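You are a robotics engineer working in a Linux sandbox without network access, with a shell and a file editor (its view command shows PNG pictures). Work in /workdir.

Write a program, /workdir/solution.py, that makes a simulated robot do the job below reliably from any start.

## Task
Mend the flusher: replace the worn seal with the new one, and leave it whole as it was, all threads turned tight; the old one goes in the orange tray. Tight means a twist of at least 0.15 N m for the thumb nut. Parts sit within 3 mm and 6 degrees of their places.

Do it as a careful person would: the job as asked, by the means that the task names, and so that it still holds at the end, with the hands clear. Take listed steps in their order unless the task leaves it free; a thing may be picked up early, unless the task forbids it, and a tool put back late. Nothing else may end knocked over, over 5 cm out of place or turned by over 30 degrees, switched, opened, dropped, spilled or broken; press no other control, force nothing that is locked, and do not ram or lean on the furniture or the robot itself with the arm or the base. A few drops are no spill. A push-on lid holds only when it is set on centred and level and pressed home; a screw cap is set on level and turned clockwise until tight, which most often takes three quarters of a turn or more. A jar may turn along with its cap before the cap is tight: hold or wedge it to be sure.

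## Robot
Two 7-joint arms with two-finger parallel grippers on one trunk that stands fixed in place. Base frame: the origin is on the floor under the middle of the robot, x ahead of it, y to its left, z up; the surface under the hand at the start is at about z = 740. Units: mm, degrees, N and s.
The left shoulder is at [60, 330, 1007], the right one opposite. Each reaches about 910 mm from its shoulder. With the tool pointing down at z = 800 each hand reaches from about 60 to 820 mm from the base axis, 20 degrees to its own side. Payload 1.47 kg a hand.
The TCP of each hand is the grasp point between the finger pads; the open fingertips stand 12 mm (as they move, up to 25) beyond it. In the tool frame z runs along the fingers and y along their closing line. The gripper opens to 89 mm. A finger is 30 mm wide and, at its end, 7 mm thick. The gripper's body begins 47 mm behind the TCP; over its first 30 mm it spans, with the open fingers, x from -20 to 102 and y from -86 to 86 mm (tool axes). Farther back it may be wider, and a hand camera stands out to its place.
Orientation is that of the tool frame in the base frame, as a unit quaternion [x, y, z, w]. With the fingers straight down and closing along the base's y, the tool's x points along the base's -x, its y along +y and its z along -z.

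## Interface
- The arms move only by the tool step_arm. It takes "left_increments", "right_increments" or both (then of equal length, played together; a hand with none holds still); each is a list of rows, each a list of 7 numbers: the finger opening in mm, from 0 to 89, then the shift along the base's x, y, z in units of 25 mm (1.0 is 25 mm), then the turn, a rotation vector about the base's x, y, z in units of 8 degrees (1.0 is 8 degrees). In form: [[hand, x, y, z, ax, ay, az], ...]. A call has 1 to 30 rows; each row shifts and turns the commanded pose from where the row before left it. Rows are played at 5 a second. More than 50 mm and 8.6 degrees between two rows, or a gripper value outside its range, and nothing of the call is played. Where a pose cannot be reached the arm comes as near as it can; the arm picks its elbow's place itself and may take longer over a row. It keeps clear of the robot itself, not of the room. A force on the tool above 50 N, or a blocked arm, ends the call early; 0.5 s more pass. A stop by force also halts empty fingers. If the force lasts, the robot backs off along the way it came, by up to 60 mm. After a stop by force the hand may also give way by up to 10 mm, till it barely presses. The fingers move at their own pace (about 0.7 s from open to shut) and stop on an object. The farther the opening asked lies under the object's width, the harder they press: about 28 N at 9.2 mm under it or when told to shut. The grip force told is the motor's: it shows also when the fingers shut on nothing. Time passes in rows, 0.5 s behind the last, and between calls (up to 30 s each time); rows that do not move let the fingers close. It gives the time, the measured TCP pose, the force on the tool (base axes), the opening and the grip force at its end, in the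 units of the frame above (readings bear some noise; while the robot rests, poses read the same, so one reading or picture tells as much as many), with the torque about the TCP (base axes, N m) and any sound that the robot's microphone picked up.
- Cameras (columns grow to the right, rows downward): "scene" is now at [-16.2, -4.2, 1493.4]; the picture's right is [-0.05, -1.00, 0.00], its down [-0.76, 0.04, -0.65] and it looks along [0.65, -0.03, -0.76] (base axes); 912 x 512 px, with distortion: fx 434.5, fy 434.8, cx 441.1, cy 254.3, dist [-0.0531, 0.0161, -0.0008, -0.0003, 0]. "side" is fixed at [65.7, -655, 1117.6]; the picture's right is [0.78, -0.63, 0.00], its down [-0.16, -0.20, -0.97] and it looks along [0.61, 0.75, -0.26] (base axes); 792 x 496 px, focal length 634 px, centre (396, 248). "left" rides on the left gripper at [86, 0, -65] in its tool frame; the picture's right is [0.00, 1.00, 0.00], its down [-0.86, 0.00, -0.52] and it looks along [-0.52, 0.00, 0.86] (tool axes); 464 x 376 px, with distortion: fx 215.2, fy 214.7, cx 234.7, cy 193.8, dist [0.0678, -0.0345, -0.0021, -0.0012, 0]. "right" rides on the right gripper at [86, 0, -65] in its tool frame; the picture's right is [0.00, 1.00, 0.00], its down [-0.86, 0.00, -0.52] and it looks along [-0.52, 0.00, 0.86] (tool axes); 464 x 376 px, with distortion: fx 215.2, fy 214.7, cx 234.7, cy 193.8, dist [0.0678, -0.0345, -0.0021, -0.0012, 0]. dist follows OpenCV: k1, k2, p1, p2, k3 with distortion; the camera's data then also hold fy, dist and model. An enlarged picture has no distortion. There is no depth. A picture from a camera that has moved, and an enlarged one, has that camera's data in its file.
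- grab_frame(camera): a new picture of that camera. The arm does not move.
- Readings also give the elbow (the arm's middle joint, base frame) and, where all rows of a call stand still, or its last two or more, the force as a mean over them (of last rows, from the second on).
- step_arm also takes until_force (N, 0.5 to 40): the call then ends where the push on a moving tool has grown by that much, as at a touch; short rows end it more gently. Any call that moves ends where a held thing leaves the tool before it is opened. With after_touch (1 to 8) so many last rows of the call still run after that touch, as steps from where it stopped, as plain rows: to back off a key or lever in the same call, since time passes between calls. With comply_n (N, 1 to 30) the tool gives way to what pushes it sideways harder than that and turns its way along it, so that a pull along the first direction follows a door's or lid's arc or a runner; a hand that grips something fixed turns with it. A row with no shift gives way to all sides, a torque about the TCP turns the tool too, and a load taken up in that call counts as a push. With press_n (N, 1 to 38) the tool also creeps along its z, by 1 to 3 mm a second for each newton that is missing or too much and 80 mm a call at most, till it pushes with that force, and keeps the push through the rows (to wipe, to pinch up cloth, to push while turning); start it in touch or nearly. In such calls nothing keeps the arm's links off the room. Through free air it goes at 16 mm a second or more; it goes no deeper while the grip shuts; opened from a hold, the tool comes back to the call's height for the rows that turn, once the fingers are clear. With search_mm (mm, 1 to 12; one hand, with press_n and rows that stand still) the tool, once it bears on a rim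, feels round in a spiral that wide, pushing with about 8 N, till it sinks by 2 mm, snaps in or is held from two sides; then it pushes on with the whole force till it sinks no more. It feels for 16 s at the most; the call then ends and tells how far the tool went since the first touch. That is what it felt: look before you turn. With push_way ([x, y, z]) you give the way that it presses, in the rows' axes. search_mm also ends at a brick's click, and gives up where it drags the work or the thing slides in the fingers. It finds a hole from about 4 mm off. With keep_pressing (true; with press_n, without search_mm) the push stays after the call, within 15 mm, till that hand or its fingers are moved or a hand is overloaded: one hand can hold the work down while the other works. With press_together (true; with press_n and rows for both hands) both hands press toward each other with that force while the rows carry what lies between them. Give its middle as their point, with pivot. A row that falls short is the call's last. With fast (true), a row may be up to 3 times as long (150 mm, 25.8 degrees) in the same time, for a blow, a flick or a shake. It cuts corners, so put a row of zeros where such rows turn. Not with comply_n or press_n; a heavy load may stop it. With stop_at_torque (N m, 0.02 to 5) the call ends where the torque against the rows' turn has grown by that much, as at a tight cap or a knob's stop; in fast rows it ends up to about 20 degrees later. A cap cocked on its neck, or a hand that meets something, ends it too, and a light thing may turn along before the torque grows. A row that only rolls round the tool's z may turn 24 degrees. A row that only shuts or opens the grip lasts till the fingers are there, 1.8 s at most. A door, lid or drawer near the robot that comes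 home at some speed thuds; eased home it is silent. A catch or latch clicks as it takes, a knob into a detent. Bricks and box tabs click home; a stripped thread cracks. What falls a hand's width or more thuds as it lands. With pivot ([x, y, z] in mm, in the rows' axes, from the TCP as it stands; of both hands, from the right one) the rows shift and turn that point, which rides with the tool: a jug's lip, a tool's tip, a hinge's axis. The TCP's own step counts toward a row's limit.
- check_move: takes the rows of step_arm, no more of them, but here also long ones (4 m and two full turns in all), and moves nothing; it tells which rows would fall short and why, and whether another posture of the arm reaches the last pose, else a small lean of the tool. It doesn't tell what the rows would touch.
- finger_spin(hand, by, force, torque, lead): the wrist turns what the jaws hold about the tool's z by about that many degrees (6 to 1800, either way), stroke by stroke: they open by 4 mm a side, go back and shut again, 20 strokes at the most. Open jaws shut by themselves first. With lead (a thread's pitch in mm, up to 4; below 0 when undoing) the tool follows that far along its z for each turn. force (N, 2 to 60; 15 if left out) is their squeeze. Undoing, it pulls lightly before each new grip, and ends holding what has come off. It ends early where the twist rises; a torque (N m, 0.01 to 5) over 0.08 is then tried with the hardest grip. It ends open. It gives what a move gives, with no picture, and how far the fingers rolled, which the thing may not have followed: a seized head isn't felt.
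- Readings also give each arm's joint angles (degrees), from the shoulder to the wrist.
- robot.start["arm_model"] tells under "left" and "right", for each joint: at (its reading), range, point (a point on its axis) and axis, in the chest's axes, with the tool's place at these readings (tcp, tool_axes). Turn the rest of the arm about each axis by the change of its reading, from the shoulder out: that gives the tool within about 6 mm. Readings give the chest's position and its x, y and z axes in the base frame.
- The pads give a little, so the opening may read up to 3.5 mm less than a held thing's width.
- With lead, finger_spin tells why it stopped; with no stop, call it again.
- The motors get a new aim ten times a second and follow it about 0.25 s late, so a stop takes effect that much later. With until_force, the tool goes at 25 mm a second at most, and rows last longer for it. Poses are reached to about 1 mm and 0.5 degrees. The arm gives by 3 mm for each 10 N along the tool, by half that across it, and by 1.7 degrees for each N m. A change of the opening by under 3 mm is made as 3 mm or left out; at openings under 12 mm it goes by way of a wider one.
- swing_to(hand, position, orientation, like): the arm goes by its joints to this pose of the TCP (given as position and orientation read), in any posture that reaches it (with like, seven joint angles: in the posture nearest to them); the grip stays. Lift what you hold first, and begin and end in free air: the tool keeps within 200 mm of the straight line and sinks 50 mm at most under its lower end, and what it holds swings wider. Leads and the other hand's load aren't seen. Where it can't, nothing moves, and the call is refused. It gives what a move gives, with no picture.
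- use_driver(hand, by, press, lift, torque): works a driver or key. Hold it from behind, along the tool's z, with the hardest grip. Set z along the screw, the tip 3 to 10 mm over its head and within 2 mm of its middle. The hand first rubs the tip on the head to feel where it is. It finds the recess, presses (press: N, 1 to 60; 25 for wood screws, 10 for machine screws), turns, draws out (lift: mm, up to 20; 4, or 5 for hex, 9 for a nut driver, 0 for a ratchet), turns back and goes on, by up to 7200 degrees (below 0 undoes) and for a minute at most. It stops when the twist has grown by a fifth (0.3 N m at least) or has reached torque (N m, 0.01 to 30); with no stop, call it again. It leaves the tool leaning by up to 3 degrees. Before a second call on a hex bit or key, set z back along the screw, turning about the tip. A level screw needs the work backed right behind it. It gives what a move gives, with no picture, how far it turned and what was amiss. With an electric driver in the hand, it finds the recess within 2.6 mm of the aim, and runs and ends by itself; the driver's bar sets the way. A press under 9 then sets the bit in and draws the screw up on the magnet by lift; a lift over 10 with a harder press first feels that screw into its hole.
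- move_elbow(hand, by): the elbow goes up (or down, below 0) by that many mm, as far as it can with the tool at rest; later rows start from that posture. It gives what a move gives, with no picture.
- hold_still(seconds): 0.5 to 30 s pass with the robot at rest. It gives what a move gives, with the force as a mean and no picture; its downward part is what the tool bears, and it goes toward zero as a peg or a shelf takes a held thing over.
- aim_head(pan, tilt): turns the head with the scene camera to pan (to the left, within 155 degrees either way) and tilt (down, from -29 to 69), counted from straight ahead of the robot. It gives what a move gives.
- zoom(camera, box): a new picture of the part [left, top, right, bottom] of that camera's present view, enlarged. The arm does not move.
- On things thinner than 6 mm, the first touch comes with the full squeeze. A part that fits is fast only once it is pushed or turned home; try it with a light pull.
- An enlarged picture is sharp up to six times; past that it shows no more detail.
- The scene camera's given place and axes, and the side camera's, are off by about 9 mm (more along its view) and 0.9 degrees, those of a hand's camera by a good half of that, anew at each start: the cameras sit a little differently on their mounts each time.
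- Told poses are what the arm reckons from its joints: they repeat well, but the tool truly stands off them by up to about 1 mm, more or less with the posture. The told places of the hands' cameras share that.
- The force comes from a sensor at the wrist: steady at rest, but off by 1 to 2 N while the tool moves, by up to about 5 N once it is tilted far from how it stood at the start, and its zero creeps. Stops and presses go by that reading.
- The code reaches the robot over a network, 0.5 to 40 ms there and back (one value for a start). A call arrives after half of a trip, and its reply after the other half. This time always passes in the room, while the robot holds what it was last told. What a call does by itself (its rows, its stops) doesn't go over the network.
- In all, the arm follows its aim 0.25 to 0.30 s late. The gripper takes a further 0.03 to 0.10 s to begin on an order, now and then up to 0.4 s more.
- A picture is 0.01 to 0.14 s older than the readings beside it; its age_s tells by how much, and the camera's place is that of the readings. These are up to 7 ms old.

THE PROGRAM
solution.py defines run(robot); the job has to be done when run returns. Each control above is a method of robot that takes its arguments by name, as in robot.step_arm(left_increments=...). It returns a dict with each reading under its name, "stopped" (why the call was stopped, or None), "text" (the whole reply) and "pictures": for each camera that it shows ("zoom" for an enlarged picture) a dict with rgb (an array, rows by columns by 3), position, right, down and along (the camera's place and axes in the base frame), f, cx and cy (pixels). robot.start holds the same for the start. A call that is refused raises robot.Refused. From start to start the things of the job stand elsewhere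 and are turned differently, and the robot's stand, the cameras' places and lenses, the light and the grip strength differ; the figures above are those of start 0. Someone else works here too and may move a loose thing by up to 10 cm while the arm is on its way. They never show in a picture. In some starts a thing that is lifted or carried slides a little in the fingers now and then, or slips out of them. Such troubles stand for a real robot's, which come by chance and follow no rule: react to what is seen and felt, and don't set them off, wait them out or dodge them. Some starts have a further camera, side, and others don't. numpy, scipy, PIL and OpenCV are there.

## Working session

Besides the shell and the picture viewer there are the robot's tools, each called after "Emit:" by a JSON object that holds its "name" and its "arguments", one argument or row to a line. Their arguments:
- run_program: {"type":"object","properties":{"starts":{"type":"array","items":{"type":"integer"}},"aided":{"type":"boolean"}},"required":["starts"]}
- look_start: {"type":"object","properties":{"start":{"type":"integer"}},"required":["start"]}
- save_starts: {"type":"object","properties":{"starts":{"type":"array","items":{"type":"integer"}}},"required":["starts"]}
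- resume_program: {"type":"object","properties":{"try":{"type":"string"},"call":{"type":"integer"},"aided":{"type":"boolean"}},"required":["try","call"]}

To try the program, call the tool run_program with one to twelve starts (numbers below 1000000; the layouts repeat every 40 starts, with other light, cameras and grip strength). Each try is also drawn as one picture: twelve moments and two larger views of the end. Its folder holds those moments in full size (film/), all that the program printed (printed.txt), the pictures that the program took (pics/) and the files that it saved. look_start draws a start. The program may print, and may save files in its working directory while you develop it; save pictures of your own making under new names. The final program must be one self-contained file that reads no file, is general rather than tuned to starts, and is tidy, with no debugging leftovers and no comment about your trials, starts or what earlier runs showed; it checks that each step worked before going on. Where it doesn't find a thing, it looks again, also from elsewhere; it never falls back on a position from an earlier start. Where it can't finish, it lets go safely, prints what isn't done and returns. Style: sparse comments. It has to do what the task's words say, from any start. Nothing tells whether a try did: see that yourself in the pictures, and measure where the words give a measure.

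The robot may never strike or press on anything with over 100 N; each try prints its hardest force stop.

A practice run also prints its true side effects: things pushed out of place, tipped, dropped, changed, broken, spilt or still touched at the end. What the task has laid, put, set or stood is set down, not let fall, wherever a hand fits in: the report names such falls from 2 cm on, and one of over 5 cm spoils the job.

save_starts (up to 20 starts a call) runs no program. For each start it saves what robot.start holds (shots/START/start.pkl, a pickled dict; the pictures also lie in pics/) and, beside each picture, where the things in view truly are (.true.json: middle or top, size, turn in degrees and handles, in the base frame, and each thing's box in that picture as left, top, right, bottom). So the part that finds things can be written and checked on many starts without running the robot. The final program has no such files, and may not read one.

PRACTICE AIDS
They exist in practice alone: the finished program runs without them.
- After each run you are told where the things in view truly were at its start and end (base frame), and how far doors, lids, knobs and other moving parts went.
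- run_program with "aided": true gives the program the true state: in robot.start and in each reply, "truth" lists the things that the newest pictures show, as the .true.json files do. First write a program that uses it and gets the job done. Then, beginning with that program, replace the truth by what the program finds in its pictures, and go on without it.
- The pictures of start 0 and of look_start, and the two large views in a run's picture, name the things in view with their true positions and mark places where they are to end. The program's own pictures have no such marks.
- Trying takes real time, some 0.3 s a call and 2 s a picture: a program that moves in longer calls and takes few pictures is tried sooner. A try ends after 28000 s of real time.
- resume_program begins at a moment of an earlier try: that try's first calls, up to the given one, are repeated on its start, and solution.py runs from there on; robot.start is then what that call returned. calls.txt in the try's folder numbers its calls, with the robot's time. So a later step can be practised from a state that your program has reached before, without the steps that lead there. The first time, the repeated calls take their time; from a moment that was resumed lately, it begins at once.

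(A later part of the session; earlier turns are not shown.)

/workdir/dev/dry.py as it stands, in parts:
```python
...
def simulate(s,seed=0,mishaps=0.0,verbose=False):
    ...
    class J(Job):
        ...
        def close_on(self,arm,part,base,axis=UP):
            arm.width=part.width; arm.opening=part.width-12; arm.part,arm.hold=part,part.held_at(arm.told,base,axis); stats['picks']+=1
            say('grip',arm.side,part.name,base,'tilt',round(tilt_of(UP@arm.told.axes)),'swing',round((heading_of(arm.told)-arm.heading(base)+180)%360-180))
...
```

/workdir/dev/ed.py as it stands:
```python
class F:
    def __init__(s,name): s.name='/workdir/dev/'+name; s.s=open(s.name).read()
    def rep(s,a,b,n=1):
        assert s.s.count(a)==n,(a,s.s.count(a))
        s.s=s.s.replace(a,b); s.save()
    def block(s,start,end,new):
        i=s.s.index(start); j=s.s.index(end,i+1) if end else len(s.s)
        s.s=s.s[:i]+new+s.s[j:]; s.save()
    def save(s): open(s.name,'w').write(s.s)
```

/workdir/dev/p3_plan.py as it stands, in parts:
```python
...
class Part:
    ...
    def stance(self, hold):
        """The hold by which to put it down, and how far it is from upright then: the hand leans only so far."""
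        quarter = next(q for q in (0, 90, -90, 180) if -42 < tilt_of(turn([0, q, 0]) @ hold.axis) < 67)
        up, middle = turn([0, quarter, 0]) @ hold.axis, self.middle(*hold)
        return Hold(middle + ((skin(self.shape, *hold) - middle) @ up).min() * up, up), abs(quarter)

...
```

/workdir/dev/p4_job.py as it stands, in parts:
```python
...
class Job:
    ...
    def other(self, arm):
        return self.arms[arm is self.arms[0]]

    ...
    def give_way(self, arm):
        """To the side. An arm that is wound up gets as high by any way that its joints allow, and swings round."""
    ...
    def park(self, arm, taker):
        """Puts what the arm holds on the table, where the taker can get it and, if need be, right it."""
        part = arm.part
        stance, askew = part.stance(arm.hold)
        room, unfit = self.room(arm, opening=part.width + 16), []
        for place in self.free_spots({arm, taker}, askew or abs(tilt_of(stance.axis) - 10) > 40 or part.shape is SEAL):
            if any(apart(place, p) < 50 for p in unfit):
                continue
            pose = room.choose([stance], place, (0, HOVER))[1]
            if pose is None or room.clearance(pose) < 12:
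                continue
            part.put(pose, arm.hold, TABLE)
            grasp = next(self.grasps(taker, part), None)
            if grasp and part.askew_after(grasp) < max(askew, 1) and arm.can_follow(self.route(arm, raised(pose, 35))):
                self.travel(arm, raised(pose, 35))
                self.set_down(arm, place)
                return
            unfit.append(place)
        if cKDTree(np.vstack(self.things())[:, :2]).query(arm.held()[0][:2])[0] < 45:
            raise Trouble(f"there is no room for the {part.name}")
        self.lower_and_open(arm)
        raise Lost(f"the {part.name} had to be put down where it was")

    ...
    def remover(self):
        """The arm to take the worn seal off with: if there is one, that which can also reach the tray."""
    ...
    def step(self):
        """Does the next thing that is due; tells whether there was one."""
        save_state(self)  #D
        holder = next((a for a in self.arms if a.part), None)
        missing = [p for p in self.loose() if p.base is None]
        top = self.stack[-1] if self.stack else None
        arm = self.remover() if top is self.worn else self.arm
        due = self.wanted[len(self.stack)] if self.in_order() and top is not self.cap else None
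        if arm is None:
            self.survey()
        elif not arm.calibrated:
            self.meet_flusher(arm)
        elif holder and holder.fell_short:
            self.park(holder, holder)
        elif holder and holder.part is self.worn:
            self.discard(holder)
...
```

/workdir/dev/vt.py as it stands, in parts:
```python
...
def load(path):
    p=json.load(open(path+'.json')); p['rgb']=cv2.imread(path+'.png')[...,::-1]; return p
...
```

```bash
cd /workdir/dev; cat p1_vision.py
```

```text
"""Mend the flusher: take it apart, change the seal, build it up again."""
from collections import namedtuple

import cv2
import numpy as np
from scipy.spatial import cKDTree
from scipy.spatial.transform import Rotation

UP = np.array([0.0, 0.0, 1.0])
TABLE = 740.0


def unit(v):
    v = np.asarray(v, float)
    return v / np.maximum(np.linalg.norm(v, axis=-1, keepdims=True), 1e-9)


def turn(degrees):
    return cv2.Rodrigues(np.radians(np.asarray(degrees, float)))[0]


def rotvec(matrix):
    return Rotation.from_matrix(matrix).as_rotvec(degrees=True)


def at(p, z):
    return np.array([p[0], p[1], z], float)


def apart(a, b):
    return float(np.hypot(a[0] - b[0], a[1] - b[1]))


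def lean(axis):
    return float(np.degrees(np.arccos(np.clip(axis[2], -1, 1))))


def frame_of(axis):
    side = unit(np.cross([0, 1, 0] if abs(axis[1]) < 0.9 else [1, 0, 0], axis))
    return np.column_stack([side, np.cross(axis, side), axis])


def grid(*ranges):
    return np.stack(np.meshgrid(*ranges, indexing="ij"), -1).reshape(-1, len(ranges))


def span(reach, step):
    n = int(round(reach / step))
    return np.arange(-n, n + 1) * float(step)


# ---------------------------------------------------------------- shapes

# bore and mouth: the radii of the holes in its upper and its lower face
Drum = namedtuple("Drum", "r low high bevel bore mouth", defaults=(0.0, 0.0, 0.0))


class Shape:
    """A round body as a stack of drums, from the middle of its underside; screens only hide its edges."""

    def __init__(self, *drums, screens=(), squash=np.eye(3)):
        self.drums, self.screens, self.squash = drums, screens, squash
        self.height = max(d.high for d in drums)
        self.radius = max(d.r for d in drums)
        self.brim = max((d.high for d in drums if d.r > 20), default=0)

    def __add__(self, other):
        return Shape(*self.drums, *other.drums)

    def raised(self, z):
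        return Shape(*(d._replace(low=d.low + z, high=d.high + z) for d in self.drums))

    def amid(self, other):
        return Shape(*self.drums, screens=other.drums)

    def squeezed(self, axes, share):
        """Narrower along the y of these axes."""
        return Shape(*self.drums, squash=axes @ np.diag([1.0, share, 1.0]) @ axes.T)

    def hides(self, points, eye):
        way = eye - points
        rise = np.where(np.abs(way[:, 2]) < 1e-6, 1e-6, way[:, 2])
        nearest = -(points[:, :2] * way[:, :2]).sum(1) / ((way[:, :2] ** 2).sum(1) + 1e-9)
        z = points[:, 2] + 0.05 * np.sign(rise)
        hidden = np.zeros(len(points), bool)
        for d in self.drums + self.screens:
            for r, low, high in ((d.r, d.low + d.bevel, d.high - d.bevel), (d.r - d.bevel, d.low, d.high)):
                a, b = (low - z) / rise, (high - z) / rise
                first, last = np.maximum(np.minimum(a, b), 0), np.maximum(a, b)
                t = np.clip(nearest, first, last)[:, None]
                hidden |= (last > first) & (np.linalg.norm(points[:, :2] + t * way[:, :2], axis=1) < r - 0.05)
        return hidden

    def outline(self, base, axis, eye, gap):
        """Points and tangents of the edges that can be seen from the eye."""
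        frame = frame_of(axis)
        eye = (eye - base) @ frame
        points, tangents = [], []
        for d in self.drums:
            rims = {(d.mouth, d.low), (d.r, d.low + d.bevel), (d.r, d.high - d.bevel), (d.r - d.bevel, d.high),
                    (d.bore, d.high)}
            for r, z in sorted(rims):
                if r > 0:
                    a = np.linspace(0, 2 * np.pi, max(12, int(2 * np.pi * np.sqrt(12 * r) / gap)), endpoint=False)
                    points.append(np.column_stack([r * np.cos(a), r * np.sin(a), np.full(len(a), z)]))
                    tangents.append(np.column_stack([-np.sin(a), np.cos(a), 0 * a]))
            away = np.hypot(*eye[:2])
            if away > 1.2 * d.r:
                z = np.arange(d.low + d.bevel + gap / 2, d.high - d.bevel, 1.5 * gap)
                for a in np.arctan2(eye[1], eye[0]) + np.array([1, -1]) * np.arccos(d.r / away):
                    points.append(np.column_stack([0 * z + d.r * np.cos(a), 0 * z + d.r * np.sin(a), z]))
                    tangents.append(np.tile(UP, (len(z), 1)))
        points, tangents = np.vstack(points), np.vstack(tangents)
        seen = ~self.hides(points, eye)
        return base + points[seen] @ frame.T @ self.squash, tangents[seen] @ frame.T @ self.squash


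SEAT = Shape(Drum(56, 0, 18, 2), Drum(34.7, 31, 35), Drum(25.25, 35, 41, 1.7), Drum(16, 41, 50), Drum(4, 50, 146, 1.2))
SEAL = Shape(Drum(24, 0, 6, 0.9, 5.9, 5.9))
TUBE = Shape(Drum(22, 0, 4, 0, 0, 4.9), Drum(16, 4, 16), Drum(12, 16, 54, 1.2, 4.9))
FLOAT = Shape(Drum(22, 0, 28, 2, 12.75, 12.75))
CAGE = Shape(Drum(29, 0, 83, 1.25, 4.8, 26))
NUT = Shape(Drum(14.6, 0, 12, 0.5, 4.6, 4.6))
CAP = Shape(Drum(11, 0, 17, 1.2, 0, 4.2))


# ---------------------------------------------------------------- pictures

def fingertip(opening):
    """How far the fingertips stand beyond the TCP."""
    return float(np.interp(opening, [0, 22, 30, 45, 58, 75, 89], [25.0, 25.3, 25.0, 23.7, 21.7, 17.4, 12.7]))


class View:
    """A picture with its camera; mount is the camera's shift and turn from its told place."""

    def __init__(self, picture, mount=None):
        self.rgb = np.ascontiguousarray(picture["rgb"]).astype(np.float32)
        self.told = np.array(picture["position"], float)
        self.told_axes = Rotation.from_matrix(
            np.column_stack([picture["right"], picture["down"], picture["along"]])).as_matrix()
        self.f = np.array([picture["f"], picture.get("fy", picture["f"])], float)
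        self.c = np.array([picture["cx"], picture["cy"]], float) - 0.5
        self.dist = np.array(picture.get("dist", np.zeros(5)), float)
        self.size = np.array(self.rgb.shape[1::-1])
        self.fingers = self.load = None
        self.fields = {}
        self.smooth = cv2.GaussianBlur(self.rgb, (0, 0), 0.9)
        self.set_mount(np.zeros(6) if mount is None else mount)

    def set_mount(self, mount):
        self.eye = self.told + self.told_axes @ mount[:3]
        self.axes = self.told_axes @ turn(mount[3:])

    def project(self, points):
        q = (points - self.eye) @ self.axes
        depth = np.maximum(q[..., 2], 1e-3)
        x, y = q[..., 0] / depth, q[..., 1] / depth
        if self.dist.any():
            k1, k2, p1, p2, k3 = self.dist
            r2 = np.minimum(x * x + y * y, 2.5)
            s = 1 + r2 * (k1 + r2 * (k2 + r2 * k3))
            x, y = x * s + 2 * p1 * x * y + p2 * (r2 + 2 * x * x), y * s + p1 * (r2 + 2 * y * y) + 2 * p2 * x * y
        return np.stack([x, y], -1) * self.f + self.c

    def on_level(self, pixel, z):
        lens = np.array([[self.f[0], 0, self.c[0]], [0, self.f[1], self.c[1]], [0, 0, 1]])
        ray = self.axes @ np.append(cv2.undistortPoints(np.array([[pixel]], float), lens, self.dist), 1)
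        return self.eye + ray * (z - self.eye[2]) / min(ray[2], -1e-3)

    def scale(self, point):
        """Pixels a millimetre."""
        return self.f[0] / max((point - self.eye) @ self.axes[:, 2], 20)

    def inside(self, pixels, margin=2):
        return ((pixels >= margin) & (pixels < self.size - 1 - margin)).all(-1)

    def behind_hand(self, points):
        hidden = np.zeros(len(points), bool)
        if self.load is not None:
            shape, base, axis = self.load
            hidden |= shape.hides((points - base) @ frame_of(axis), (self.eye - base) @ frame_of(axis))
        if self.fingers is not None:
            place, axes, opening = self.fingers
            p, eye = (points - place) @ axes, (self.eye - place) @ axes
            for x in np.linspace(-15, 15, 7):
                t = (x - p[:, 0]) / np.where(np.abs(eye[0] - p[:, 0]) < 1e-3, 1e-3, eye[0] - p[:, 0])
                q = p + t[:, None] * (eye - p)
                out = np.abs(q[:, 1]) - opening / 2
                hidden |= (t > 0) & (t < 1) & (q[:, 2] < fingertip(opening)) & (out > 0.3) & (out < 16)
        return hidden

    def edges_of(self, shape, base, axis, gap):
        """The shape's edge points, their pixels and their normals in the picture."""
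        points, tangents = shape.outline(base, axis, self.eye, gap)
        pixels = self.project(points)
        way = unit(self.project(points + 0.2 * tangents) - pixels)
        seen = ~self.behind_hand(points)
        return points[seen], pixels[seen], np.column_stack([-way[:, 1], way[:, 0]])[seen]

    def field(self, blur):
        """Each pixel's edge direction as a doubled angle, of length 1 on a clear edge."""
        blur = round(max(blur, 0.8) * 4) / 4
        if blur not in self.fields:
            soft = cv2.GaussianBlur(self.rgb, (0, 0), blur)
            gx, gy = (cv2.Sobel(soft, cv2.CV_32F, i, 1 - i) * (blur / 8) for i in (1, 0))
            xx, xy, yy = (gx * gx).sum(2), (gx * gy).sum(2), (gy * gy).sum(2)
            floor = 6.0 + 6 * np.median((xx + yy)[::3, ::3])
            self.fields[blur] = ((xx - yy + 2j * xy) / (xx + yy + floor)).astype(np.complex64)
        return self.fields[blur]

    def agreement(self, pixels, normals, blur):
        ij = np.clip(np.rint(pixels), 0, self.size - 1).astype(int)
        value = (self.field(blur)[ij[..., 1], ij[..., 0]] * (normals[..., 0] - 1j * normals[..., 1]) ** 2).real
        return value * self.inside(pixels)

    def offsets(self, pixels, normals, reach):
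        """How far along each normal the nearest good edge lies, and how clear it is."""
        steps = span(reach + 1.5, 0.5)
        line = (pixels[:, None] + steps[:, None] * normals[:, None]).astype(np.float32)
        colour = cv2.remap(self.smooth, line[..., 0], line[..., 1], cv2.INTER_CUBIC, borderMode=cv2.BORDER_REPLICATE)
        slope = np.linalg.norm(colour[:, 2:] - colour[:, :-2], axis=2)
        before, middle, after = slope[:, :-2], slope[:, 1:-1], slope[:, 2:]
        steps = steps[2:-2]
        clear = np.clip(self.agreement(line[:, 2:-2], normals[:, None], 1.0), 0, 1)
        merit = ((middle >= before) & (middle > after)) * clear * middle ** 0.3 * np.exp(-(steps / reach) ** 2)
        k, n = merit.argmax(1), np.arange(len(pixels))
        bend = np.minimum(before[n, k] - 2 * middle[n, k] + after[n, k], -1e-6)
        fine = np.clip(0.25 * (before[n, k] - after[n, k]) / bend, -0.25, 0.25)
        return steps[k] + fine, clear[n, k] * (merit[n, k] > 0)

    def colour_at(self, points):
        ij = np.clip(np.rint(self.project(points)), 0, self.size - 1).astype(int)
        return self.smooth[ij[..., 1], ij[..., 0]]


Fit = namedtuple("Fit", "base axis score mount")


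def sweep(view, shape, base, axis, shifts, step):
    """How well the shape's edges agree with the picture at each shift from base."""
    scale = view.scale(base)
    points, _, normals = view.edges_of(shape, base, axis, max(3.0, shape.radius / 6))
    if len(points) < 12:
        return np.zeros(len(shifts))
    scores = []
    for part in np.array_split(shifts, 1 + len(shifts) * len(points) // 150000):
        pixels = view.project(points + part[:, None])
        count = np.maximum(view.inside(pixels).sum(1), 0.6 * len(points))
        scores.append(view.agreement(pixels, normals, 0.5 * step * scale).sum(1) / count)
    return np.concatenate(scores)


def refine(views, shape, base, axis=UP, give=(5, 5, 0), tip=0.0, mount=None, loose=0.0, reaches=(4, 3, 2, 1.5, 1.5)):
    """Least squares on edges. give (mm), tip (degrees) and loose (the mount) say how far each may be off."""
    sigma = np.concatenate([give, [tip] * 3, loose * np.array([3.5, 3.5, 3.5, 0.4, 0.4, 0.4])])
    x = np.zeros(12)
    if loose:
        x[6:] = mount
    score = 0.0
    for reach in reaches:
        rows, misses, weights, hits = [], [], [], []
        here, way = base + x[:3], turn(x[3:6]) @ axis
        for view in views:
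            if loose:
                view.set_mount(x[6:])
            points, pixels, normals = view.edges_of(shape, here, way, 1.2)
            seen = view.inside(pixels, 4)
            if seen.sum() < 20:
                continue
            points, pixels, normals = points[seen], pixels[seen], normals[seen]
            zoom = max(1.0, 0.2 * view.scale(here + shape.height / 2 * way))
            miss, clear = view.offsets(pixels, normals, reach * zoom)
            miss = miss / zoom
            q = (points - view.eye) @ view.axes
            g = np.column_stack([normals, -(normals * q[:, :2]).sum(1) / q[:, 2]]) * view.f[0] / q[:, 2:] / zoom
            world = g @ view.axes.T
            rows.append(np.hstack([world, np.radians(np.cross(points - here, world)), -g, np.radians(np.cross(g, q))]))
            misses.append(miss)
            weights.append(clear * 120 / len(miss))
            hits.append(np.mean(clear * np.exp(-(miss / 1.3) ** 2)))
        if not rows:
            return Fit(here, way, 0.0, mount)
        rows, misses, weights = np.vstack(rows) * sigma, np.concatenate(misses), np.concatenate(weights)
        held = np.divide(x, sigma, out=np.zeros(12), where=sigma > 0)
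        change = np.zeros(12)
        for _ in range(4):
            w = weights / (1 + ((misses - rows @ change) / (0.4 * reach)) ** 2)
            change = np.linalg.solve(rows.T @ (rows * w[:, None]) + np.eye(12), rows.T @ (w * misses) - held)
        x += change * sigma
        score = float(np.mean(hits))
    return Fit(base + x[:3], turn(x[3:6]) @ axis, score, x[6:] if loose else mount)


def search(view, shape, centre, radius, depth=0.0, axis=UP, tip=0.0, keep=3):
    """Fits of the shape within radius of centre and depth of its height, the best first."""
    step = max(1.0, 1.3 / view.scale(centre), radius / 90)
    tile = min(radius, 24.0)
    local = grid(span(tile, step), span(tile, step), span(depth, 1.5 * step))
    places, scores = [], []
    for shift in grid(*[span(np.ceil(radius / (2 * tile) - 0.5) * 2 * tile, 2 * tile)] * 2, [0.0]):
        ends = view.project(centre + shift + np.outer([0, shape.height], axis))
        if np.linalg.norm(shift) < radius + 1.42 * tile and view.inside(ends, -tile * view.scale(centre)).any():
            places.append(centre + shift + local)
            scores.append(sweep(view, shape, centre + shift, axis, local, step))
    if not places:
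        return []
    places, scores = np.vstack(places), np.concatenate(scores)
    fits = []
    for _ in range(keep):
        best = places[scores.argmax()]
        scores[np.linalg.norm(places - best, axis=1) < 3 * step] = -1
        near = grid(*[span(1.5 * step, step / 3)] * 2, span(min(depth, 1.5 * step), step / 2))
        best = best + near[sweep(view, shape, best, axis, near, step / 3).argmax()]
        fits.append(refine([view], shape, best, axis, (5, 5, min(depth, 5)), tip))
    return sorted(fits, key=lambda fit: -fit.score)


# ---------------------------------------------------------------- colours, tray, leaflet and table

# lowest hue, highest hue, lowest saturation
COLOURS = {"blue": (203, 232, 0.42), "green": (85, 145, 0.42), "yellow": (36, 62, 0.55),
           "orange": (15, 36, 0.52), "red": (345, 373, 0.5)}


def coloured(rgb, colour, glare=0.0):
    hsv = cv2.cvtColor(np.clip(rgb, 0, 255).reshape(-1, 1, 3) / np.float32(255), cv2.COLOR_RGB2HSV)
    hue, saturation, value = np.moveaxis(hsv.reshape(rgb.shape), -1, 0)
    if colour == "dark":
        return (saturation < 0.45) & (value < 0.52)
    if colour == "white":
        return (saturation < 0.3) & (value > 0.2)
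    low, high, least = COLOURS[colour]
    return ((hue - low) % 360 < high - low) & (saturation > least - glare) & (value > 0.13)


def patches(view, colour, z, area):
    """Places at height z of the colour's patches that are about that large (mm2), the likeliest first."""
    mask = cv2.morphologyEx(coloured(view.smooth, colour).astype(np.uint8), cv2.MORPH_CLOSE, np.ones((3, 3)))
    count, _, stats, middles = cv2.connectedComponentsWithStats(mask)
    found = []
    for i in range(1, count):
        if stats[i, 4] >= 6:
            place = view.on_level(middles[i], z)
            misfit = abs(np.log(stats[i, 4] / view.scale(place) ** 2 / area))
            if misfit < 1.0 and 150 < place[0] < 1000 and abs(place[1]) < 850:
                found.append((misfit, place))
    return [place for _, place in sorted(found, key=lambda item: item[0])]


def from_above(view, centre, reach, step):
    """The picture laid on the level of centre: places, colours and what is in view."""
    side = span(reach, step)
    places = (centre + grid(side, side, [0.0])).reshape(len(side), len(side), 3)
    pixels = view.project(places).astype(np.float32)
    return places, cv2.remap(view.smooth, pixels[..., 0], pixels[..., 1], cv2.INTER_LINEAR), view.inside(pixels)


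def tray_in(view, near, reach):
    """The middle of what shows of the orange tray, at its floor, and whether that is all of it."""
    places, rgb, seen = from_above(view, at(near, TABLE + 20), reach + 100, 2.0)
    mask = cv2.morphologyEx((coloured(rgb, "orange") & seen).astype(np.uint8), cv2.MORPH_OPEN, np.ones((4, 4)))
    _, labels, stats, _ = cv2.connectedComponentsWithStats(mask)
    points = places[(mask > 0) & (stats[labels, 4] > 100)][:, :2]
    if len(points):
        points = points[np.linalg.norm(points - np.median(points, axis=0), axis=1) < 135]
    if len(points) < 400:
        return None, False
    middle, sides, _ = cv2.minAreaRect(points.astype(np.float32))
    return at(middle, TABLE + 4), 110 < min(sides) and max(sides) < 160


LEAFLET = np.array([[0, -210, 2], [0, 210, 2], [152, 210, 264], [152, -210, 264]], float)


def leaflet_in(view, flusher):
    """The place and heading of the leaflet's leaning board, which faces the flusher."""
    sides = np.roll(LEAFLET, -1, 0) - LEAFLET
    points = (LEAFLET[:, None] + np.linspace(0.05, 0.95, 10)[:, None] * sides[:, None]).reshape(-1, 3)

    def rate(places, heading, blur):
        pixels = view.project(places[:, None] + points @ turn(heading * UP).T).reshape(len(places), 4, 10, 2)
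        way = unit(pixels[:, :, -1:] - pixels[:, :, :1])
        return view.agreement(pixels, np.stack([-way[..., 1], way[..., 0]], -1), blur).mean((1, 2))

    rough = []
    for heading in range(0, 360, 3):
        places = at(flusher, TABLE) + grid(np.arange(70.0, 520, 10), span(400, 12), [0.0]) @ turn(heading * UP).T
        places = places[(places[:, 0] > 250) & (places[:, 0] < 1100)]
        if len(places):
            scores = rate(places, heading, 2.5)
            rough += [(scores[i], heading, places[i]) for i in np.argsort(-scores)[:4]]
    best = (0.0, 0.0, None)
    for _, heading, place in sorted(rough, key=lambda item: -item[0])[:40]:
        places = place + grid(span(15, 3), span(15, 3), [0.0])
        for h in heading + span(2, 1):
            scores = rate(places, h, 1.0)
            best = max(best, (scores.max(), h, places[scores.argmax()]), key=lambda item: item[0])
    return (best[2], best[1]) if best[0] > 0.33 else None


def bare_table(view, near):
    """Places on the table, and for each how far the nearest thing, edge or hidden spot is."""
    step = 5.0
    places, rgb, seen = from_above(view, np.array([600.0, 0.0, TABLE]), 850, step)
    log = np.log(rgb + 8)
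    tint = log - log.mean(2, keepdims=True)
    close = np.linalg.norm(places - at(near, TABLE), axis=2) < 250
    light = log.mean(2) - np.median(log.mean(2)[close & seen])
    mask = seen & (np.linalg.norm(tint - np.median(tint[close & seen], axis=0), axis=2) < 0.055)
    mask = cv2.medianBlur((mask & (light > -0.95) & (light < 0.4)).astype(np.uint8), 3)
    _, labels = cv2.connectedComponents(cv2.morphologyEx(mask, cv2.MORPH_OPEN, np.ones((5, 5))))
    table = labels == 1 + np.bincount(labels[close], minlength=2)[1:].argmax()
    room = step * cv2.distanceTransform(table.astype(np.uint8), cv2.DIST_L2, 5)
    return places[::4, ::4].reshape(-1, 3), room[::4, ::4].ravel()
```

```bash
cd /workdir/dev; export OMP_NUM_THREADS=1; cat > /tmp/e6.py <<'EOF'
from ed import F
f=F('p4_job.py')
f.rep('''        arm = self.remover() if top is self.worn else self.arm
''','''        arm = self.remover() if top is self.worn and not holder else self.arm
''')
f.rep('''        stance, askew = part.stance(arm.hold)
        room, unfit''','''        stance, askew = part.stance(arm.hold)
        self.give_way(self.other(arm))
        room, unfit''')
EOF
PYTHONPATH=. python3 /tmp/e6.py; timeout 570 python3 dry.py 'range(40)' | awk '{print}' | grep -vc " ok "; 
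```

```text
0
```

```bash
cd /workdir/dev; export OMP_NUM_THREADS=1; timeout 570 python3 dry.py 'range(0,40)' 0.08 1 | grep -v " ok " ; cat build.py; cat dbg.py
```

```text
3/1 FAIL the work doesn't get on picks 53 len 19 cpu 6 ['shifted new seal [552. 255. 740.]', 'shifted new seal [560. 213. 740.]', 'shifted new seal [546. 329. 740.]']
4/1 FAIL the float is out of reach picks 12 len 9 cpu 2 ['drop float [560. -14. 740.] [ 0.  0. 10.]', 'drop lift tube [390. 172. 794.] [ -0.  -0. -10.]', 'drop float [528.   0. 762.] [7. 7. 0.]']
7/1 FAIL the work doesn't get on picks 56 len 18 cpu 6 ['drop worn seal [741.  84. 740.] [ 0.  0. 10.]', 'drop new seal [605. 188. 740.] [ 0.  0. 10.]', 'shifted new seal [395. -57. 740.]']
8/1 FAIL the lift tube is out of reach picks 8 len 7 cpu 1 ['drop lift tube [630. 240. 762.] [ 5.  8. -2.]']
9/1 FAIL the rod cap is out of reach picks 12 len 10 cpu 3 ['drop rod cap [564. 227. 740.] [ 0.  0. 10.]']
15/1 FAIL the work doesn't get on picks 56 len 17 cpu 6 ['drop thumb nut [439.  78. 754.] [ 3. 10.  0.]', 'drop lift tube [528.  37. 740.] [ 0.  0. 10.]', 'shifted lift tube [469.   6. 740.]']
16/1 FAIL the work doesn't get on picks 53 len 18 cpu 8 ['shifted valve cage [625. 165. 740.]', 'shifted valve cage [585. 137. 740.]', 'shifted valve cage [598. 147. 740.]']
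17/1 FAIL the work doesn't get on picks 53 len 18 cpu 6 ['shifted valve cage [453. -53. 740.]', 'shifted valve cage [430.  10. 740.]', 'shifted valve cage [553.  -4. 740.]']
21/1 FAIL the work doesn't get on picks 55 len 18 cpu 8 ['drop valve cage [520. 303. 740.] [ 0.  0. 10.]', 'shifted valve cage [528. 127. 740.]', 'shifted valve cage [573. 137. 740.]']
22/1 FAIL the work doesn't get on picks 53 len 19 cpu 6 ['drop rod cap [622. 211. 740.] [ 0.  0. 10.]', 'shifted rod cap [609. 307. 740.]', 'shifted rod cap [573. 299. 740.]']
23/1 FAIL the work doesn't get on picks 54 len 20 cpu 6 ['drop float [518. 158. 740.] [ 0.  0. 10.]', 'shifted float [546.   1. 740.]', 'shifted float [518.  50. 740.]']
24/1 FAIL the work doesn't get on picks 56 len 17 cpu 6 ['drop lift tube [475. 246. 740.] [ 0.  0. 10.]', 'shifted lift tube [428. 298. 740.]', 'shifted lift tube [487. 271. 740.]']
27/1 FAIL the work doesn't get on picks 54 len 20 cpu 6 ['drop worn seal [732. -75. 740.] [ 0.  0. 10.]', 'drop float [584.  56. 762.] [-5.  9.  0.]', 'shifted float [358. -40. 740.]']
29/1 FAIL the thumb nut is out of reach picks 12 len 10 cpu 2 ['drop lift tube [636. 265. 740.] [ 0.  0. 10.]', 'drop thumb nut [639. 120. 740.] [ 0.  0. 10.]', 'drop thumb nut [648. 142. 754.] [ 0. 10.  0.]']
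31/1 FAIL the work doesn't get on picks 55 len 20 cpu 7 ['drop worn seal [545. -29. 740.] [ 0.  0. 10.]', 'drop worn seal [568. -13. 740.] [ 0.  0. 10.]', 'drop valve cage [491. 311. 740.] [ 0.  0. 10.]']
34/1 FAIL the worn seal is out of reach picks 6 len 7 cpu 2 ['shifted lift tube [ 466. -483.  740.]', 'drop worn seal [621. -97. 740.] [ 0.  0. 10.]']
38/1 FAIL the work doesn't get on picks 54 len 23 cpu 125 ['shifted valve cage [ 449. -672.  769.]', 'drop valve cage [ 608. -178.  823.] [ -0.  -0. -10.]', 'shifted valve cage [ 589. -304.  823.]']
"""build.py [final] | build.py resume RUN CALL [code]"""
import sys,re,pickle,zlib,base64
final='final' in sys.argv
out=[]
for f in ('p1_vision','p2_arm','p3_plan','p4_job'):
    for l in open(f'/workdir/dev/{f}.py').read().split('\n'):
        if re.match(r'from (p\d_\w+|dbg) import',l): continue
        if final and l.rstrip().endswith('#D'): continue
        out.append(l)
s='\n'.join(out)
s=re.sub(r'\n{4,}','\n\n\n',s)
if not final:
    dbg=open('/workdir/dev/dbg.py').read()
    if 'resume' in sys.argv:
        from off import states
        items=[]
        for run,calls in zip(sys.argv[2].split('+'),sys.argv[3].split('+')):
            base,ds=states(run)
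            items+=[(base,[d for d in ds if d['n']==int(c)][0],sys.argv[4] if len(sys.argv)>4 else '') for c in calls.split(',')]
        blob=base64.b64encode(zlib.compress(pickle.dumps(items))).decode()
        dbg=dbg.replace('RESUME=None',f'import pickle,zlib,base64\nRESUME=pickle.loads(zlib.decompress(base64.b64decode("{blob}")))')
    s=s.replace('UP = np.array',dbg+'\nUP = np.array',1)
open('/workdir/solution.py','w').write(s.rstrip()+'\n')
compile(s,'solution.py','exec')
print(len(s.split('\n')),'lines')
import numpy as np, time
np.set_printoptions(precision=1,suppress=True,linewidth=250)
S={'t':0,'truth':{},'n':0,'t0':time.time(),'lines':[]}
def log(*a):
    S['lines'].append(' '.join([f"[{S['n']} {S['t']:.0f}s]"]+[str(x).replace('array','').replace('np.float64','') for x in a]))
    with open('log.txt','a') as f: f.write(S['lines'][-1]+'\n')
def err(name,p,part=None):
    t=S['truth'].get(name)
    if t is None: return f'at {np.round(p,1)}'
    c=np.array(t.get('centre',t.get('top')),float)
    if part is not None: c[2]-=part.shape.height/2
    d=np.array(p)-c
    return f"err {np.round(d if part is not None else d[:2],1)}"+(f" tilt {t['tilt']}" if t.get('tilt') else '')
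class Spy:
    def __init__(s,r):
        global RESUME
        if isinstance(RESUME,list): RESUME=min(RESUME,key=lambda x:sum(np.linalg.norm(a['told'][0]-r.start[k+'_position'])+abs(a['width']-r.start[k+'_gripper_width']) for k,a in x[1]['arms'].items()))
        s.r=r; s.start=RESUME[0]['start'] if RESUME else r.start; s.Refused=r.Refused; s.note(r.start)
    def note(s,r):
        S['t']=r.get('time_s',S['t'])
        for t in r.get('truth',[]) or []: S['truth'][t['name']]=t
    def __getattr__(s,n):
        f=getattr(s.r,n)
        def g(**k):
            r=f(**k); S['n']+=1; s.note(r)
            if n=='check_move':
                if 'short' in r['text']: log('      # CHECK',r['text'][:170])
                return r
            extra=[l for l in r['text'].split('\n') if l.strip() and not l.startswith(('left_','right_','chest','head','time_s','stopped')) and 'allow a turn' not in l]
            if n not in('zoom','grab_frame','aim_head'):
                h=k.get('hand') or ('left' if 'left_increments' in k else 'right')
                odd=r.get('stopped') and 'until_force' not in k
                if extra or odd or n not in('step_arm','hold_still'):
                    log('      #',n,{a:b for a,b in k.items() if not isinstance(b,list)},'|',r.get('stopped'),extra,r[h+'_position'],r[h+'_gripper_width'],np.round(r[h+'_joint angles']))
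                with open('trace.txt','a') as fh:
                    rows=k.get(h+'_increments') or [[0]*7]
                    fh.write(f"{S['n']} {S['t']} {n} {h} n{len(rows)} g{rows[0][0]:.0f} d{np.round(np.sum(rows,0)[1:4]*25,1)} p{r[h+'_position']} F{r[h+'_ft_force']} T{r[h+'_wrist_torque']} w{r[h+'_gripper_width']} j{np.round(r[h+'_joint angles'])} {r.get('stopped')} {extra}\n")
            return r
        return g

def keep(kind,view,**k):
    import pickle
    S['k']=S.get('k',0)+1
    d=dict(kind=kind,n=S['n'],rgb=view.rgb.astype(np.uint8),eye=view.eye,axes=view.axes,f=view.f,c=view.c,dist=view.dist,fingers=view.fingers,load=view.load and ([tuple(d) for d in view.load[0].drums],*view.load[1:]),**k)
    with open('views.pkl','ab') as f: pickle.dump(d,f)

RESUME=None
def plain(job):
    P=('base','axis','last_seen','rests','offset','checked','fast','strayed')
    return dict(n=S['n'],job={k:getattr(job,k) for k in('flusher','tray','spares','bad_spots','false_finds')},arm=job.arm and job.arm.side,stack=[p.name for p in job.stack],
        parts={p.name:{k:getattr(p,k) for k in P} for p in job.parts},
        arms={a.side:dict(aim=tuple(a.aim),told=tuple(a.told),opening=a.opening,width=a.width,mount=a.mount,calibrated=a.calibrated,part=a.part and a.part.name,hold=a.hold and tuple(a.hold)) for a in job.arms})
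def save_state(job):
    import pickle
    if job.arm and not S.get('saved'):
        S['saved']=1
        st=dict(job.robot.start); st.pop('truth',None)
        st['pictures']={k:dict(v,rgb=np.zeros_like(v['rgb'])) for k,v in st['pictures'].items() if k in('left','right')}
        pickle.dump(dict(start=st,table=job.table,leaflet=job.leaflet),open('base.pkl','wb'))
    with open('states.pkl','ab') as f: pickle.dump(plain(job),f)
    log('STEP',[p.name for p in job.stack[-1:]],[a.part.name for a in job.arms if a.part])
def load_state(job,base,d,G):
    by={p.name:p for p in job.parts}
    job.table,job.leaflet=base['table'],base['leaflet']
    job.__dict__.update(d['job']); job.stack=[by[n] for n in d['stack']]
    for n,v in d['parts'].items(): by[n].__dict__.update(v)
    for a in job.arms:
        v=d['arms'][a.side]; a.__dict__.update(v)
        a.aim,a.told=G['Pose'](*v['aim']),G['Pose'](*v['told']); a.part=by.get(v['part']); a.hold=v['hold'] and G['Hold'](*v['hold'])
        if a.side==d['arm']: job.arm=a
def restore(job,G):
    if RESUME:
        base,d,code=RESUME
        load_state(job,base,d,G); S['n']=d['n']
        r=job.robot.hold_still(seconds=0.5)
        for a in job.arms: a.read(r)
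        try: exec(code,dict(G,job=job,arm=job.arm,robot=job.robot))
        except G['Trouble'] as t: log('induced',t)
```

```bash
cd /workdir/dev; export OMP_NUM_THREADS=1; python3 dry.py 7 0.08 1 | head -50; python3 dry.py 3 0.08 1 | head -40
```

```text
    grip left rod cap [692. 178. 876.] tilt 0 swing 0
    down left rod cap [550. 140. 740.] [ 0.  0. 10.]
    grip left thumb nut [692. 178. 858.] tilt 0 swing 0
    down left thumb nut [570. 220. 740.] [ 0.  0. 10.]
    grip left valve cage [692. 178. 775.] tilt 0 swing 0
    down left valve cage [610.  80. 740.] [ 0.  0. 10.]
    grip left float [692. 178. 812.] tilt 0 swing 0
    down left float [470. 200. 740.] [ 0.  0. 10.]
    grip left lift tube [692. 178. 796.] tilt 0 swing 0
    drop lift tube [620. 139. 794.] [ -0.  -0. -10.]
    TROUBLE the lift tube has left the hand
    grip left worn seal [692. 178. 790.] tilt 34 swing 0
    drop worn seal [741.  84. 740.] [ 0.  0. 10.]
    TROUBLE the worn seal has left the hand
    second arm
    grip right worn seal [741.  84. 740.] tilt 46 swing 40
    down right worn seal [ 610. -221.  744.] [ 0.  0. 10.]
    grip left new seal [653. 378. 754.] tilt 34 swing 0
    drop new seal [605. 188. 740.] [ 0.  0. 10.]
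    TROUBLE the new seal has left the hand
    TROUBLE the new seal isn't on the rod
    grip left new seal [605. 188. 740.] tilt 0 swing -20
    down left new seal [410.   0. 740.] [ 0.  0. 10.]
    grip left new seal [410.   0. 740.] tilt 38 swing 0
    down left new seal [410.   0. 740.] [ 0.  0. 10.]
    grip left new seal [410.  -0. 740.] tilt 38 swing 0
    down left new seal [410.   0. 740.] [ 0.  0. 10.]
    grip left new seal [410.  -0. 740.] tilt 38 swing 0
    down left new seal [410.   0. 740.] [ 0.  0. 10.]
    grip left new seal [410.  -0. 740.] tilt 38 swing 0
    down left new seal [410.   0. 740.] [ 0.  0. 10.]
    grip left new seal [410.  -0. 740.] tilt 38 swing 0
    down left new seal [410.   0. 740.] [ 0.  0. 10.]
    grip left new seal [410.  -0. 740.] tilt 38 swing 0
    down left new seal [410.   0. 740.] [ 0.  0. 10.]
    grip left new seal [410.  -0. 740.] tilt 38 swing 0
    down left new seal [410.   0. 740.] [ 0.  0. 10.]
    grip left new seal [410.  -0. 740.] tilt 38 swing 0
    down left new seal [410.   0. 740.] [ 0.  0. 10.]
    grip left new seal [410.  -0. 740.] tilt 38 swing 0
    down left new seal [410.   0. 740.] [ 0.  0. 10.]
    grip left new seal [410.  -0. 740.] tilt 38 swing 0
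    down left new seal [410.   0. 740.] [ 0.  0. 10.]
    grip left new seal [410.  -0. 740.] tilt 38 swing 0
    down left new seal [410.   0. 740.] [ 0.  0. 10.]
    grip left new seal [410.  -0. 740.] tilt 38 swing 0
    down left new seal [410.   0. 740.] [ 0.  0. 10.]
    grip left new seal [410.  -0. 740.] tilt 38 swing 0
    down left new seal [410.   0. 740.] [ 0.  0. 10.]
    grip left new seal [410.  -0. 740.] tilt 38 swing 0
    grip left rod cap [493. -13. 876.] tilt 0 swing 0
    down left rod cap [430. 120. 740.] [ 0.  0. 10.]
    grip left thumb nut [493. -13. 858.] tilt 0 swing 0
    down left thumb nut [550. 120. 740.] [ 0.  0. 10.]
    grip left valve cage [493. -13. 775.] tilt 0 swing 0
    down left valve cage [ 390. -120.  740.] [ 0.  0. 10.]
    grip left float [493. -13. 812.] tilt 0 swing 0
    down left float [390.  40. 740.] [ 0.  0. 10.]
    grip left lift tube [493. -13. 796.] tilt 0 swing 0
    down left lift tube [590.  60. 740.] [ 0.  0. 10.]
    second arm
    grip right worn seal [493. -13. 790.] tilt 34 swing 0
    down right worn seal [ 718. -264.  744.] [ 0.  0. 10.]
    grip left new seal [712. 362. 754.] tilt 34 swing 0
    drop new seal [482.  77. 740.] [ 0.  0. 10.]
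    TROUBLE the new seal has left the hand
    TROUBLE the new seal isn't on the rod
    grip left new seal [482.  77. 740.] tilt 38 swing -40
    down left new seal [510. 260. 740.] [ 0.  0. 10.]
    grip left new seal [510. 260. 740.] tilt 38 swing 0
    down left new seal [510. 260. 740.] [ 0.  0. 10.]
    shifted new seal [441. 277. 740.]
    TROUBLE moved new seal
    grip left new seal [441. 277. 740.] tilt 38 swing 0
    down left new seal [510. 260. 740.] [ 0.  0. 10.]
    grip left new seal [510. 260. 740.] tilt 38 swing 0
    down left new seal [510. 260. 740.] [ 0.  0. 10.]
    grip left new seal [510. 260. 740.] tilt 38 swing 0
    down left new seal [510. 260. 740.] [ 0.  0. 10.]
    grip left new seal [510. 260. 740.] tilt 38 swing 0
    down left new seal [510. 260. 740.] [ 0.  0. 10.]
    grip left new seal [510. 260. 740.] tilt 38 swing 0
    down left new seal [510. 260. 740.] [ 0.  0. 10.]
    grip left new seal [510. 260. 740.] tilt 38 swing 0
    down left new seal [510. 260. 740.] [ 0.  0. 10.]
    grip left new seal [510. 260. 740.] tilt 38 swing 0
    down left new seal [510. 260. 740.] [ 0.  0. 10.]
    grip left new seal [510. 260. 740.] tilt 38 swing 0
    down left new seal [510. 260. 740.] [ 0.  0. 10.]
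    grip left new seal [510. 260. 740.] tilt 38 swing 0
```

```bash
cd /workdir/dev; export OMP_NUM_THREADS=1; sed -i "s/arm.width=part.width; arm.opening=part.width-12;/part.checked=True; arm.width=part.width; arm.opening=part.width-12;/" dry.py; timeout 570 python3 dry.py 'range(0,40)' 0.08 1 | grep -v " ok "; python3 - <<'EOF'
import pickle,numpy as np
L=pickle.load(open('layouts.pkl','rb'))
for s in (4,8,9,29,34,38): print(s,L[s]['flusher'].round(),L[s]['seal'].round(),L[s]['tray'].round(),L[s]['board'])
EOF
```

```text
4/1 FAIL the float is out of reach picks 12 len 9 cpu 2 ['drop float [560. -14. 740.] [ 0.  0. 10.]', 'drop lift tube [390. 172. 794.] [ -0.  -0. -10.]', 'drop float [528.   0. 762.] [7. 7. 0.]']
8/1 FAIL the lift tube is out of reach picks 8 len 7 cpu 2 ['drop lift tube [630. 240. 762.] [ 5.  8. -2.]']
9/1 FAIL the rod cap is out of reach picks 12 len 10 cpu 3 ['drop rod cap [564. 227. 740.] [ 0.  0. 10.]']
29/1 FAIL the thumb nut is out of reach picks 12 len 10 cpu 2 ['drop lift tube [636. 265. 740.] [ 0.  0. 10.]', 'drop thumb nut [639. 120. 740.] [ 0.  0. 10.]', 'drop thumb nut [648. 142. 754.] [ 0. 10.  0.]']
34/1 FAIL the worn seal is out of reach picks 6 len 7 cpu 2 ['shifted lift tube [ 466. -483.  740.]', 'drop worn seal [621. -97. 740.] [ 0.  0. 10.]']
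4 [499.  89. 740.] [592. 313. 754.] [ 609. -265.  744.] (array([799.704766  ,  34.34854988, 740.        ]), np.float64(355.0))
8 [718. 232. 740.] [652. 396. 754.] [ 652. -124.  744.] (array([845., 154., 740.]), np.float64(0.0))
9 [568. 302. 740.] [637. 471. 754.] [ 596. -110.  744.] (array([813.26116336, 214.03113002, 740.        ]), np.float64(356.0))
29 [720. 193. 740.] [732. 377. 754.] [ 644. -188.  744.] (array([833.4353082 ,  53.08912495, 740.        ]), np.float64(353.0))
34 [ 662. -174.  740.] [ 633. -403.  754.] [627. 151. 744.] (array([ 513.94395609, -178.7892463 ,  740.        ]), 182.0)
38 [ 709. -134.  740.] [ 628. -584.  754.] [702. 121. 744.] (array([ 526.94395609, -222.2107537 ,  740.        ]), 178.0)
```

```bash
cd /workdir/dev; grep -n "bears_flusher\|not holder else" p4_job.py | head; python3 build.py resume 027_start96 187,211,398 'part=arm.part; job.over_flusher(arm,[arm.hold],part,(part.home,ROD+12),ROD+12,part.shape.radius+10); arm.grip(part.width+14); arm.grip(part.width-12)'; ls ../runs | tail -5
```

```text
438:        bears_flusher = lifted and slack[2] - arm.force[2] > 7
439:        if bears_flusher:
441:        if bears_flusher or not lifted:
724:        arm = self.remover() if top is self.worn and not holder else self.arm
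1740 lines
039_start96
040_start96
041_start96
042_start96
043_start103
```

Emit:
{"name": "resume_program", "arguments": {
  "try": "027_start96",
  "call": 187,
  "aided": true
}}

```text
start 96: the program ran to its end; ended at 882 s after 288 calls; force stops 0; side effects: none; picture: runs/044_start96/film.png
truly, at the start (base frame, mm): valve seat middle [708.0, 109.0, 813.0], turned -106.0 degrees; new seal middle [695.0, 432.0, 757.0], turned -98.0 degrees; valve cage middle [708.0, 109.0, 816.0], turned -106.0 degrees; thumb nut middle [708.0, 109.0, 864.0], turned -106.0 degrees; rod cap middle [708.0, 109.0, 884.0], turned -106.0 degrees; worn seal middle [708.0, 109.0, 793.0], turned -106.0 degrees; orange tray top [750.0, -143.0, 744.0], turned -61.0 degrees
truly, at the end (base frame, mm): valve seat middle [708.0, 109.0, 813.0], turned -106.0 degrees; new seal middle [678.0, 86.0, 776.0], turned 174.0 degrees; lift tube middle [471.0, 109.0, 767.0], turned -111.0 degrees; float middle [530.0, 249.0, 754.0], turned -89.0 degrees; valve cage middle [571.0, 30.0, 781.0], turned -117.0 degrees; thumb nut middle [570.0, 149.0, 746.0], turned -111.0 degrees; rod cap middle [630.0, 229.0, 749.0], turned -97.0 degrees; worn seal middle [750.0, -140.0, 747.0], turned -121.0 degrees; orange tray top [750.0, -143.0, 744.0], turned -61.0 degrees
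Trying again: the new seal isn't on the rod.
Trying again: the new seal can't be found.
Trying again: the new seal can't be found.
Stopped: the new seal can't be found.
Not done: the new seal isn't in its place.
Not done: the lift tube isn't in its place.
Not done: the float isn't in its place.
Not done: the valve cage isn't in its place.
Not done: the thumb nut isn't in its place.
Not done: the rod cap isn't in its place.
```

Emit:
{"name": "resume_program", "arguments": {
  "try": "027_start96",
  "call": 211,
  "aided": true
}}

```text
start 96: the program ran to its end; ended at 933 s after 221 calls; force stops 0; side effects: none; picture: runs/045_start96/film.png
truly, at the start (base frame, mm): valve seat middle [708.0, 109.0, 813.0], turned -106.0 degrees; new seal middle [695.0, 432.0, 757.0], turned -98.0 degrees; valve cage middle [708.0, 109.0, 816.0], turned -106.0 degrees; thumb nut middle [708.0, 109.0, 864.0], turned -106.0 degrees; rod cap middle [708.0, 109.0, 884.0], turned -106.0 degrees; worn seal middle [708.0, 109.0, 793.0], turned -106.0 degrees; orange tray top [750.0, -143.0, 744.0], turned -61.0 degrees
truly, at the end (base frame, mm): valve seat middle [707.0, 110.0, 813.0], turned -108.0 degrees; new seal middle [708.0, 110.0, 793.0], turned -129.0 degrees; valve cage middle [707.0, 110.0, 816.0], turned -107.0 degrees; thumb nut middle [707.0, 110.0, 864.0], turned -109.0 degrees; rod cap middle [707.0, 110.0, 884.0], turned -105.0 degrees; worn seal middle [750.0, -140.0, 747.0], turned -121.0 degrees; orange tray top [750.0, -143.0, 744.0], turned -61.0 degrees
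Trying again: the lift tube isn't on the rod.
The thumb nut is tight at 0.30 N m.
```

Emit:
{"name": "resume_program", "arguments": {
  "try": "027_start96",
  "call": 398,
  "aided": true
}}

```text
start 96: the program ran to its end; ended at 934 s after 34 calls; force stops 0; side effects: none; picture: runs/046_start96/film.png
truly, at the start (base frame, mm): valve seat middle [708.0, 109.0, 813.0], turned -106.0 degrees; new seal middle [695.0, 432.0, 757.0], turned -98.0 degrees; valve cage middle [708.0, 109.0, 816.0], turned -106.0 degrees; thumb nut middle [708.0, 109.0, 864.0], turned -106.0 degrees; rod cap middle [708.0, 109.0, 884.0], turned -106.0 degrees; worn seal middle [708.0, 109.0, 793.0], turned -106.0 degrees; orange tray top [750.0, -143.0, 744.0], turned -61.0 degrees
truly, at the end (base frame, mm): valve seat middle [707.0, 109.0, 813.0], turned -106.0 degrees; float middle [744.0, 177.0, 762.0], turned -58.0 degrees; valve cage middle [708.0, 109.0, 816.0], turned -106.0 degrees; thumb nut middle [707.0, 109.0, 864.0], turned -107.0 degrees; rod cap middle [707.0, 109.0, 884.0], turned -95.0 degrees; worn seal middle [750.0, -140.0, 747.0], turned -121.0 degrees; orange tray top [750.0, -143.0, 744.0], turned -61.0 degrees
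```

```bash
cd /workdir/runs; grep -v "^\[.*#" 044_start96/log.txt | cut -c1-200 | head -40; grep -c CHECK 04[456]_start96/log.txt; ls 044_start96 044_start96/film
```

```text
[193 474s]   flusher 4 [0.5, 0.26, 0.23] err [-0.6  1.2]
[194 474s]   rod (0.81, ([-0.2, -0.6,  0. ]), 'err [-0.8  0.5]')
[196 476s] induced the new seal has left the hand
[196 476s] STEP [] []
[196 476s] STEP ['new seal'] []
[199 479s]   flusher 4 [0.81, 0.81, 0.81] err [-0.6  1.6]
[200 479s]   rod (0.0, ([-3.3, -3.3,  0. ]), 'err [-4.  -1.7]')
[200 479s]   level new seal 0.4 0.44 [ 1.5 -0.7 -2.4] home
[200 479s] TROUBLE the new seal isn't on the rod
[200 479s] STEP [] []
[203 482s]   spot new seal 150 1 0.0
[203 482s]   spot new seal 150 0 0.0
[206 485s]   spot new seal 150 1 0.0
[206 485s]   spot new seal 150 0 0.0
[209 489s]   spot new seal 150 1 0.0
[209 489s]   spot new seal 150 0 0.0
[212 494s]   spot new seal 150 1 0.0
[212 494s]   spot new seal 150 0 0.0
[215 498s]   spot new seal 150 1 0.0
[215 498s]   spot new seal 150 0 0.0
[218 504s]   spot new seal 150 1 0.0
[218 504s]   spot new seal 150 0 0.0
[226 517s]   spot new seal 150 1 0.0
[226 517s]   spot new seal 150 0 0.0
[234 528s]   spot new seal 150 1 0.0
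[234 528s]   spot new seal 150 0 0.0
[237 534s]   spot new seal 150 1 0.0
[237 534s]   spot new seal 150 0 0.0
[240 539s]   spot new seal 150 1 0.0
[240 539s]   spot new seal 150 0 0.0
[243 542s]   spot new seal 150 1 0.0
[243 542s]   spot new seal 150 0 0.0
[246 548s]   spot new seal 150 1 0.0
[246 548s]   spot new seal 150 0 0.0
[249 553s]   spot new seal 150 1 0.0
[249 553s]   spot new seal 150 0 0.0
[256 563s]   spot new seal 150 1 0.0
[256 563s]   spot new seal 150 0 0.0
[264 578s]   spot new seal 150 1 0.0
[264 578s]   spot new seal 150 0 0.0
044_start96/log.txt:0
045_start96/log.txt:0
046_start96/log.txt:0
044_start96:
base.pkl
calls.txt
film
film.png
log.txt
pics
printed.txt
solution.py
states.pkl
trace.txt
views.pkl

044_start96/film:
00_0s.png
01_31s.png
02_60s.png
03_98s.png
04_156s.png
05_219s.png
06_282s.png
07_350s.png
08_441s.png
09_577s.png
10_714s.png
11_882s.png
```

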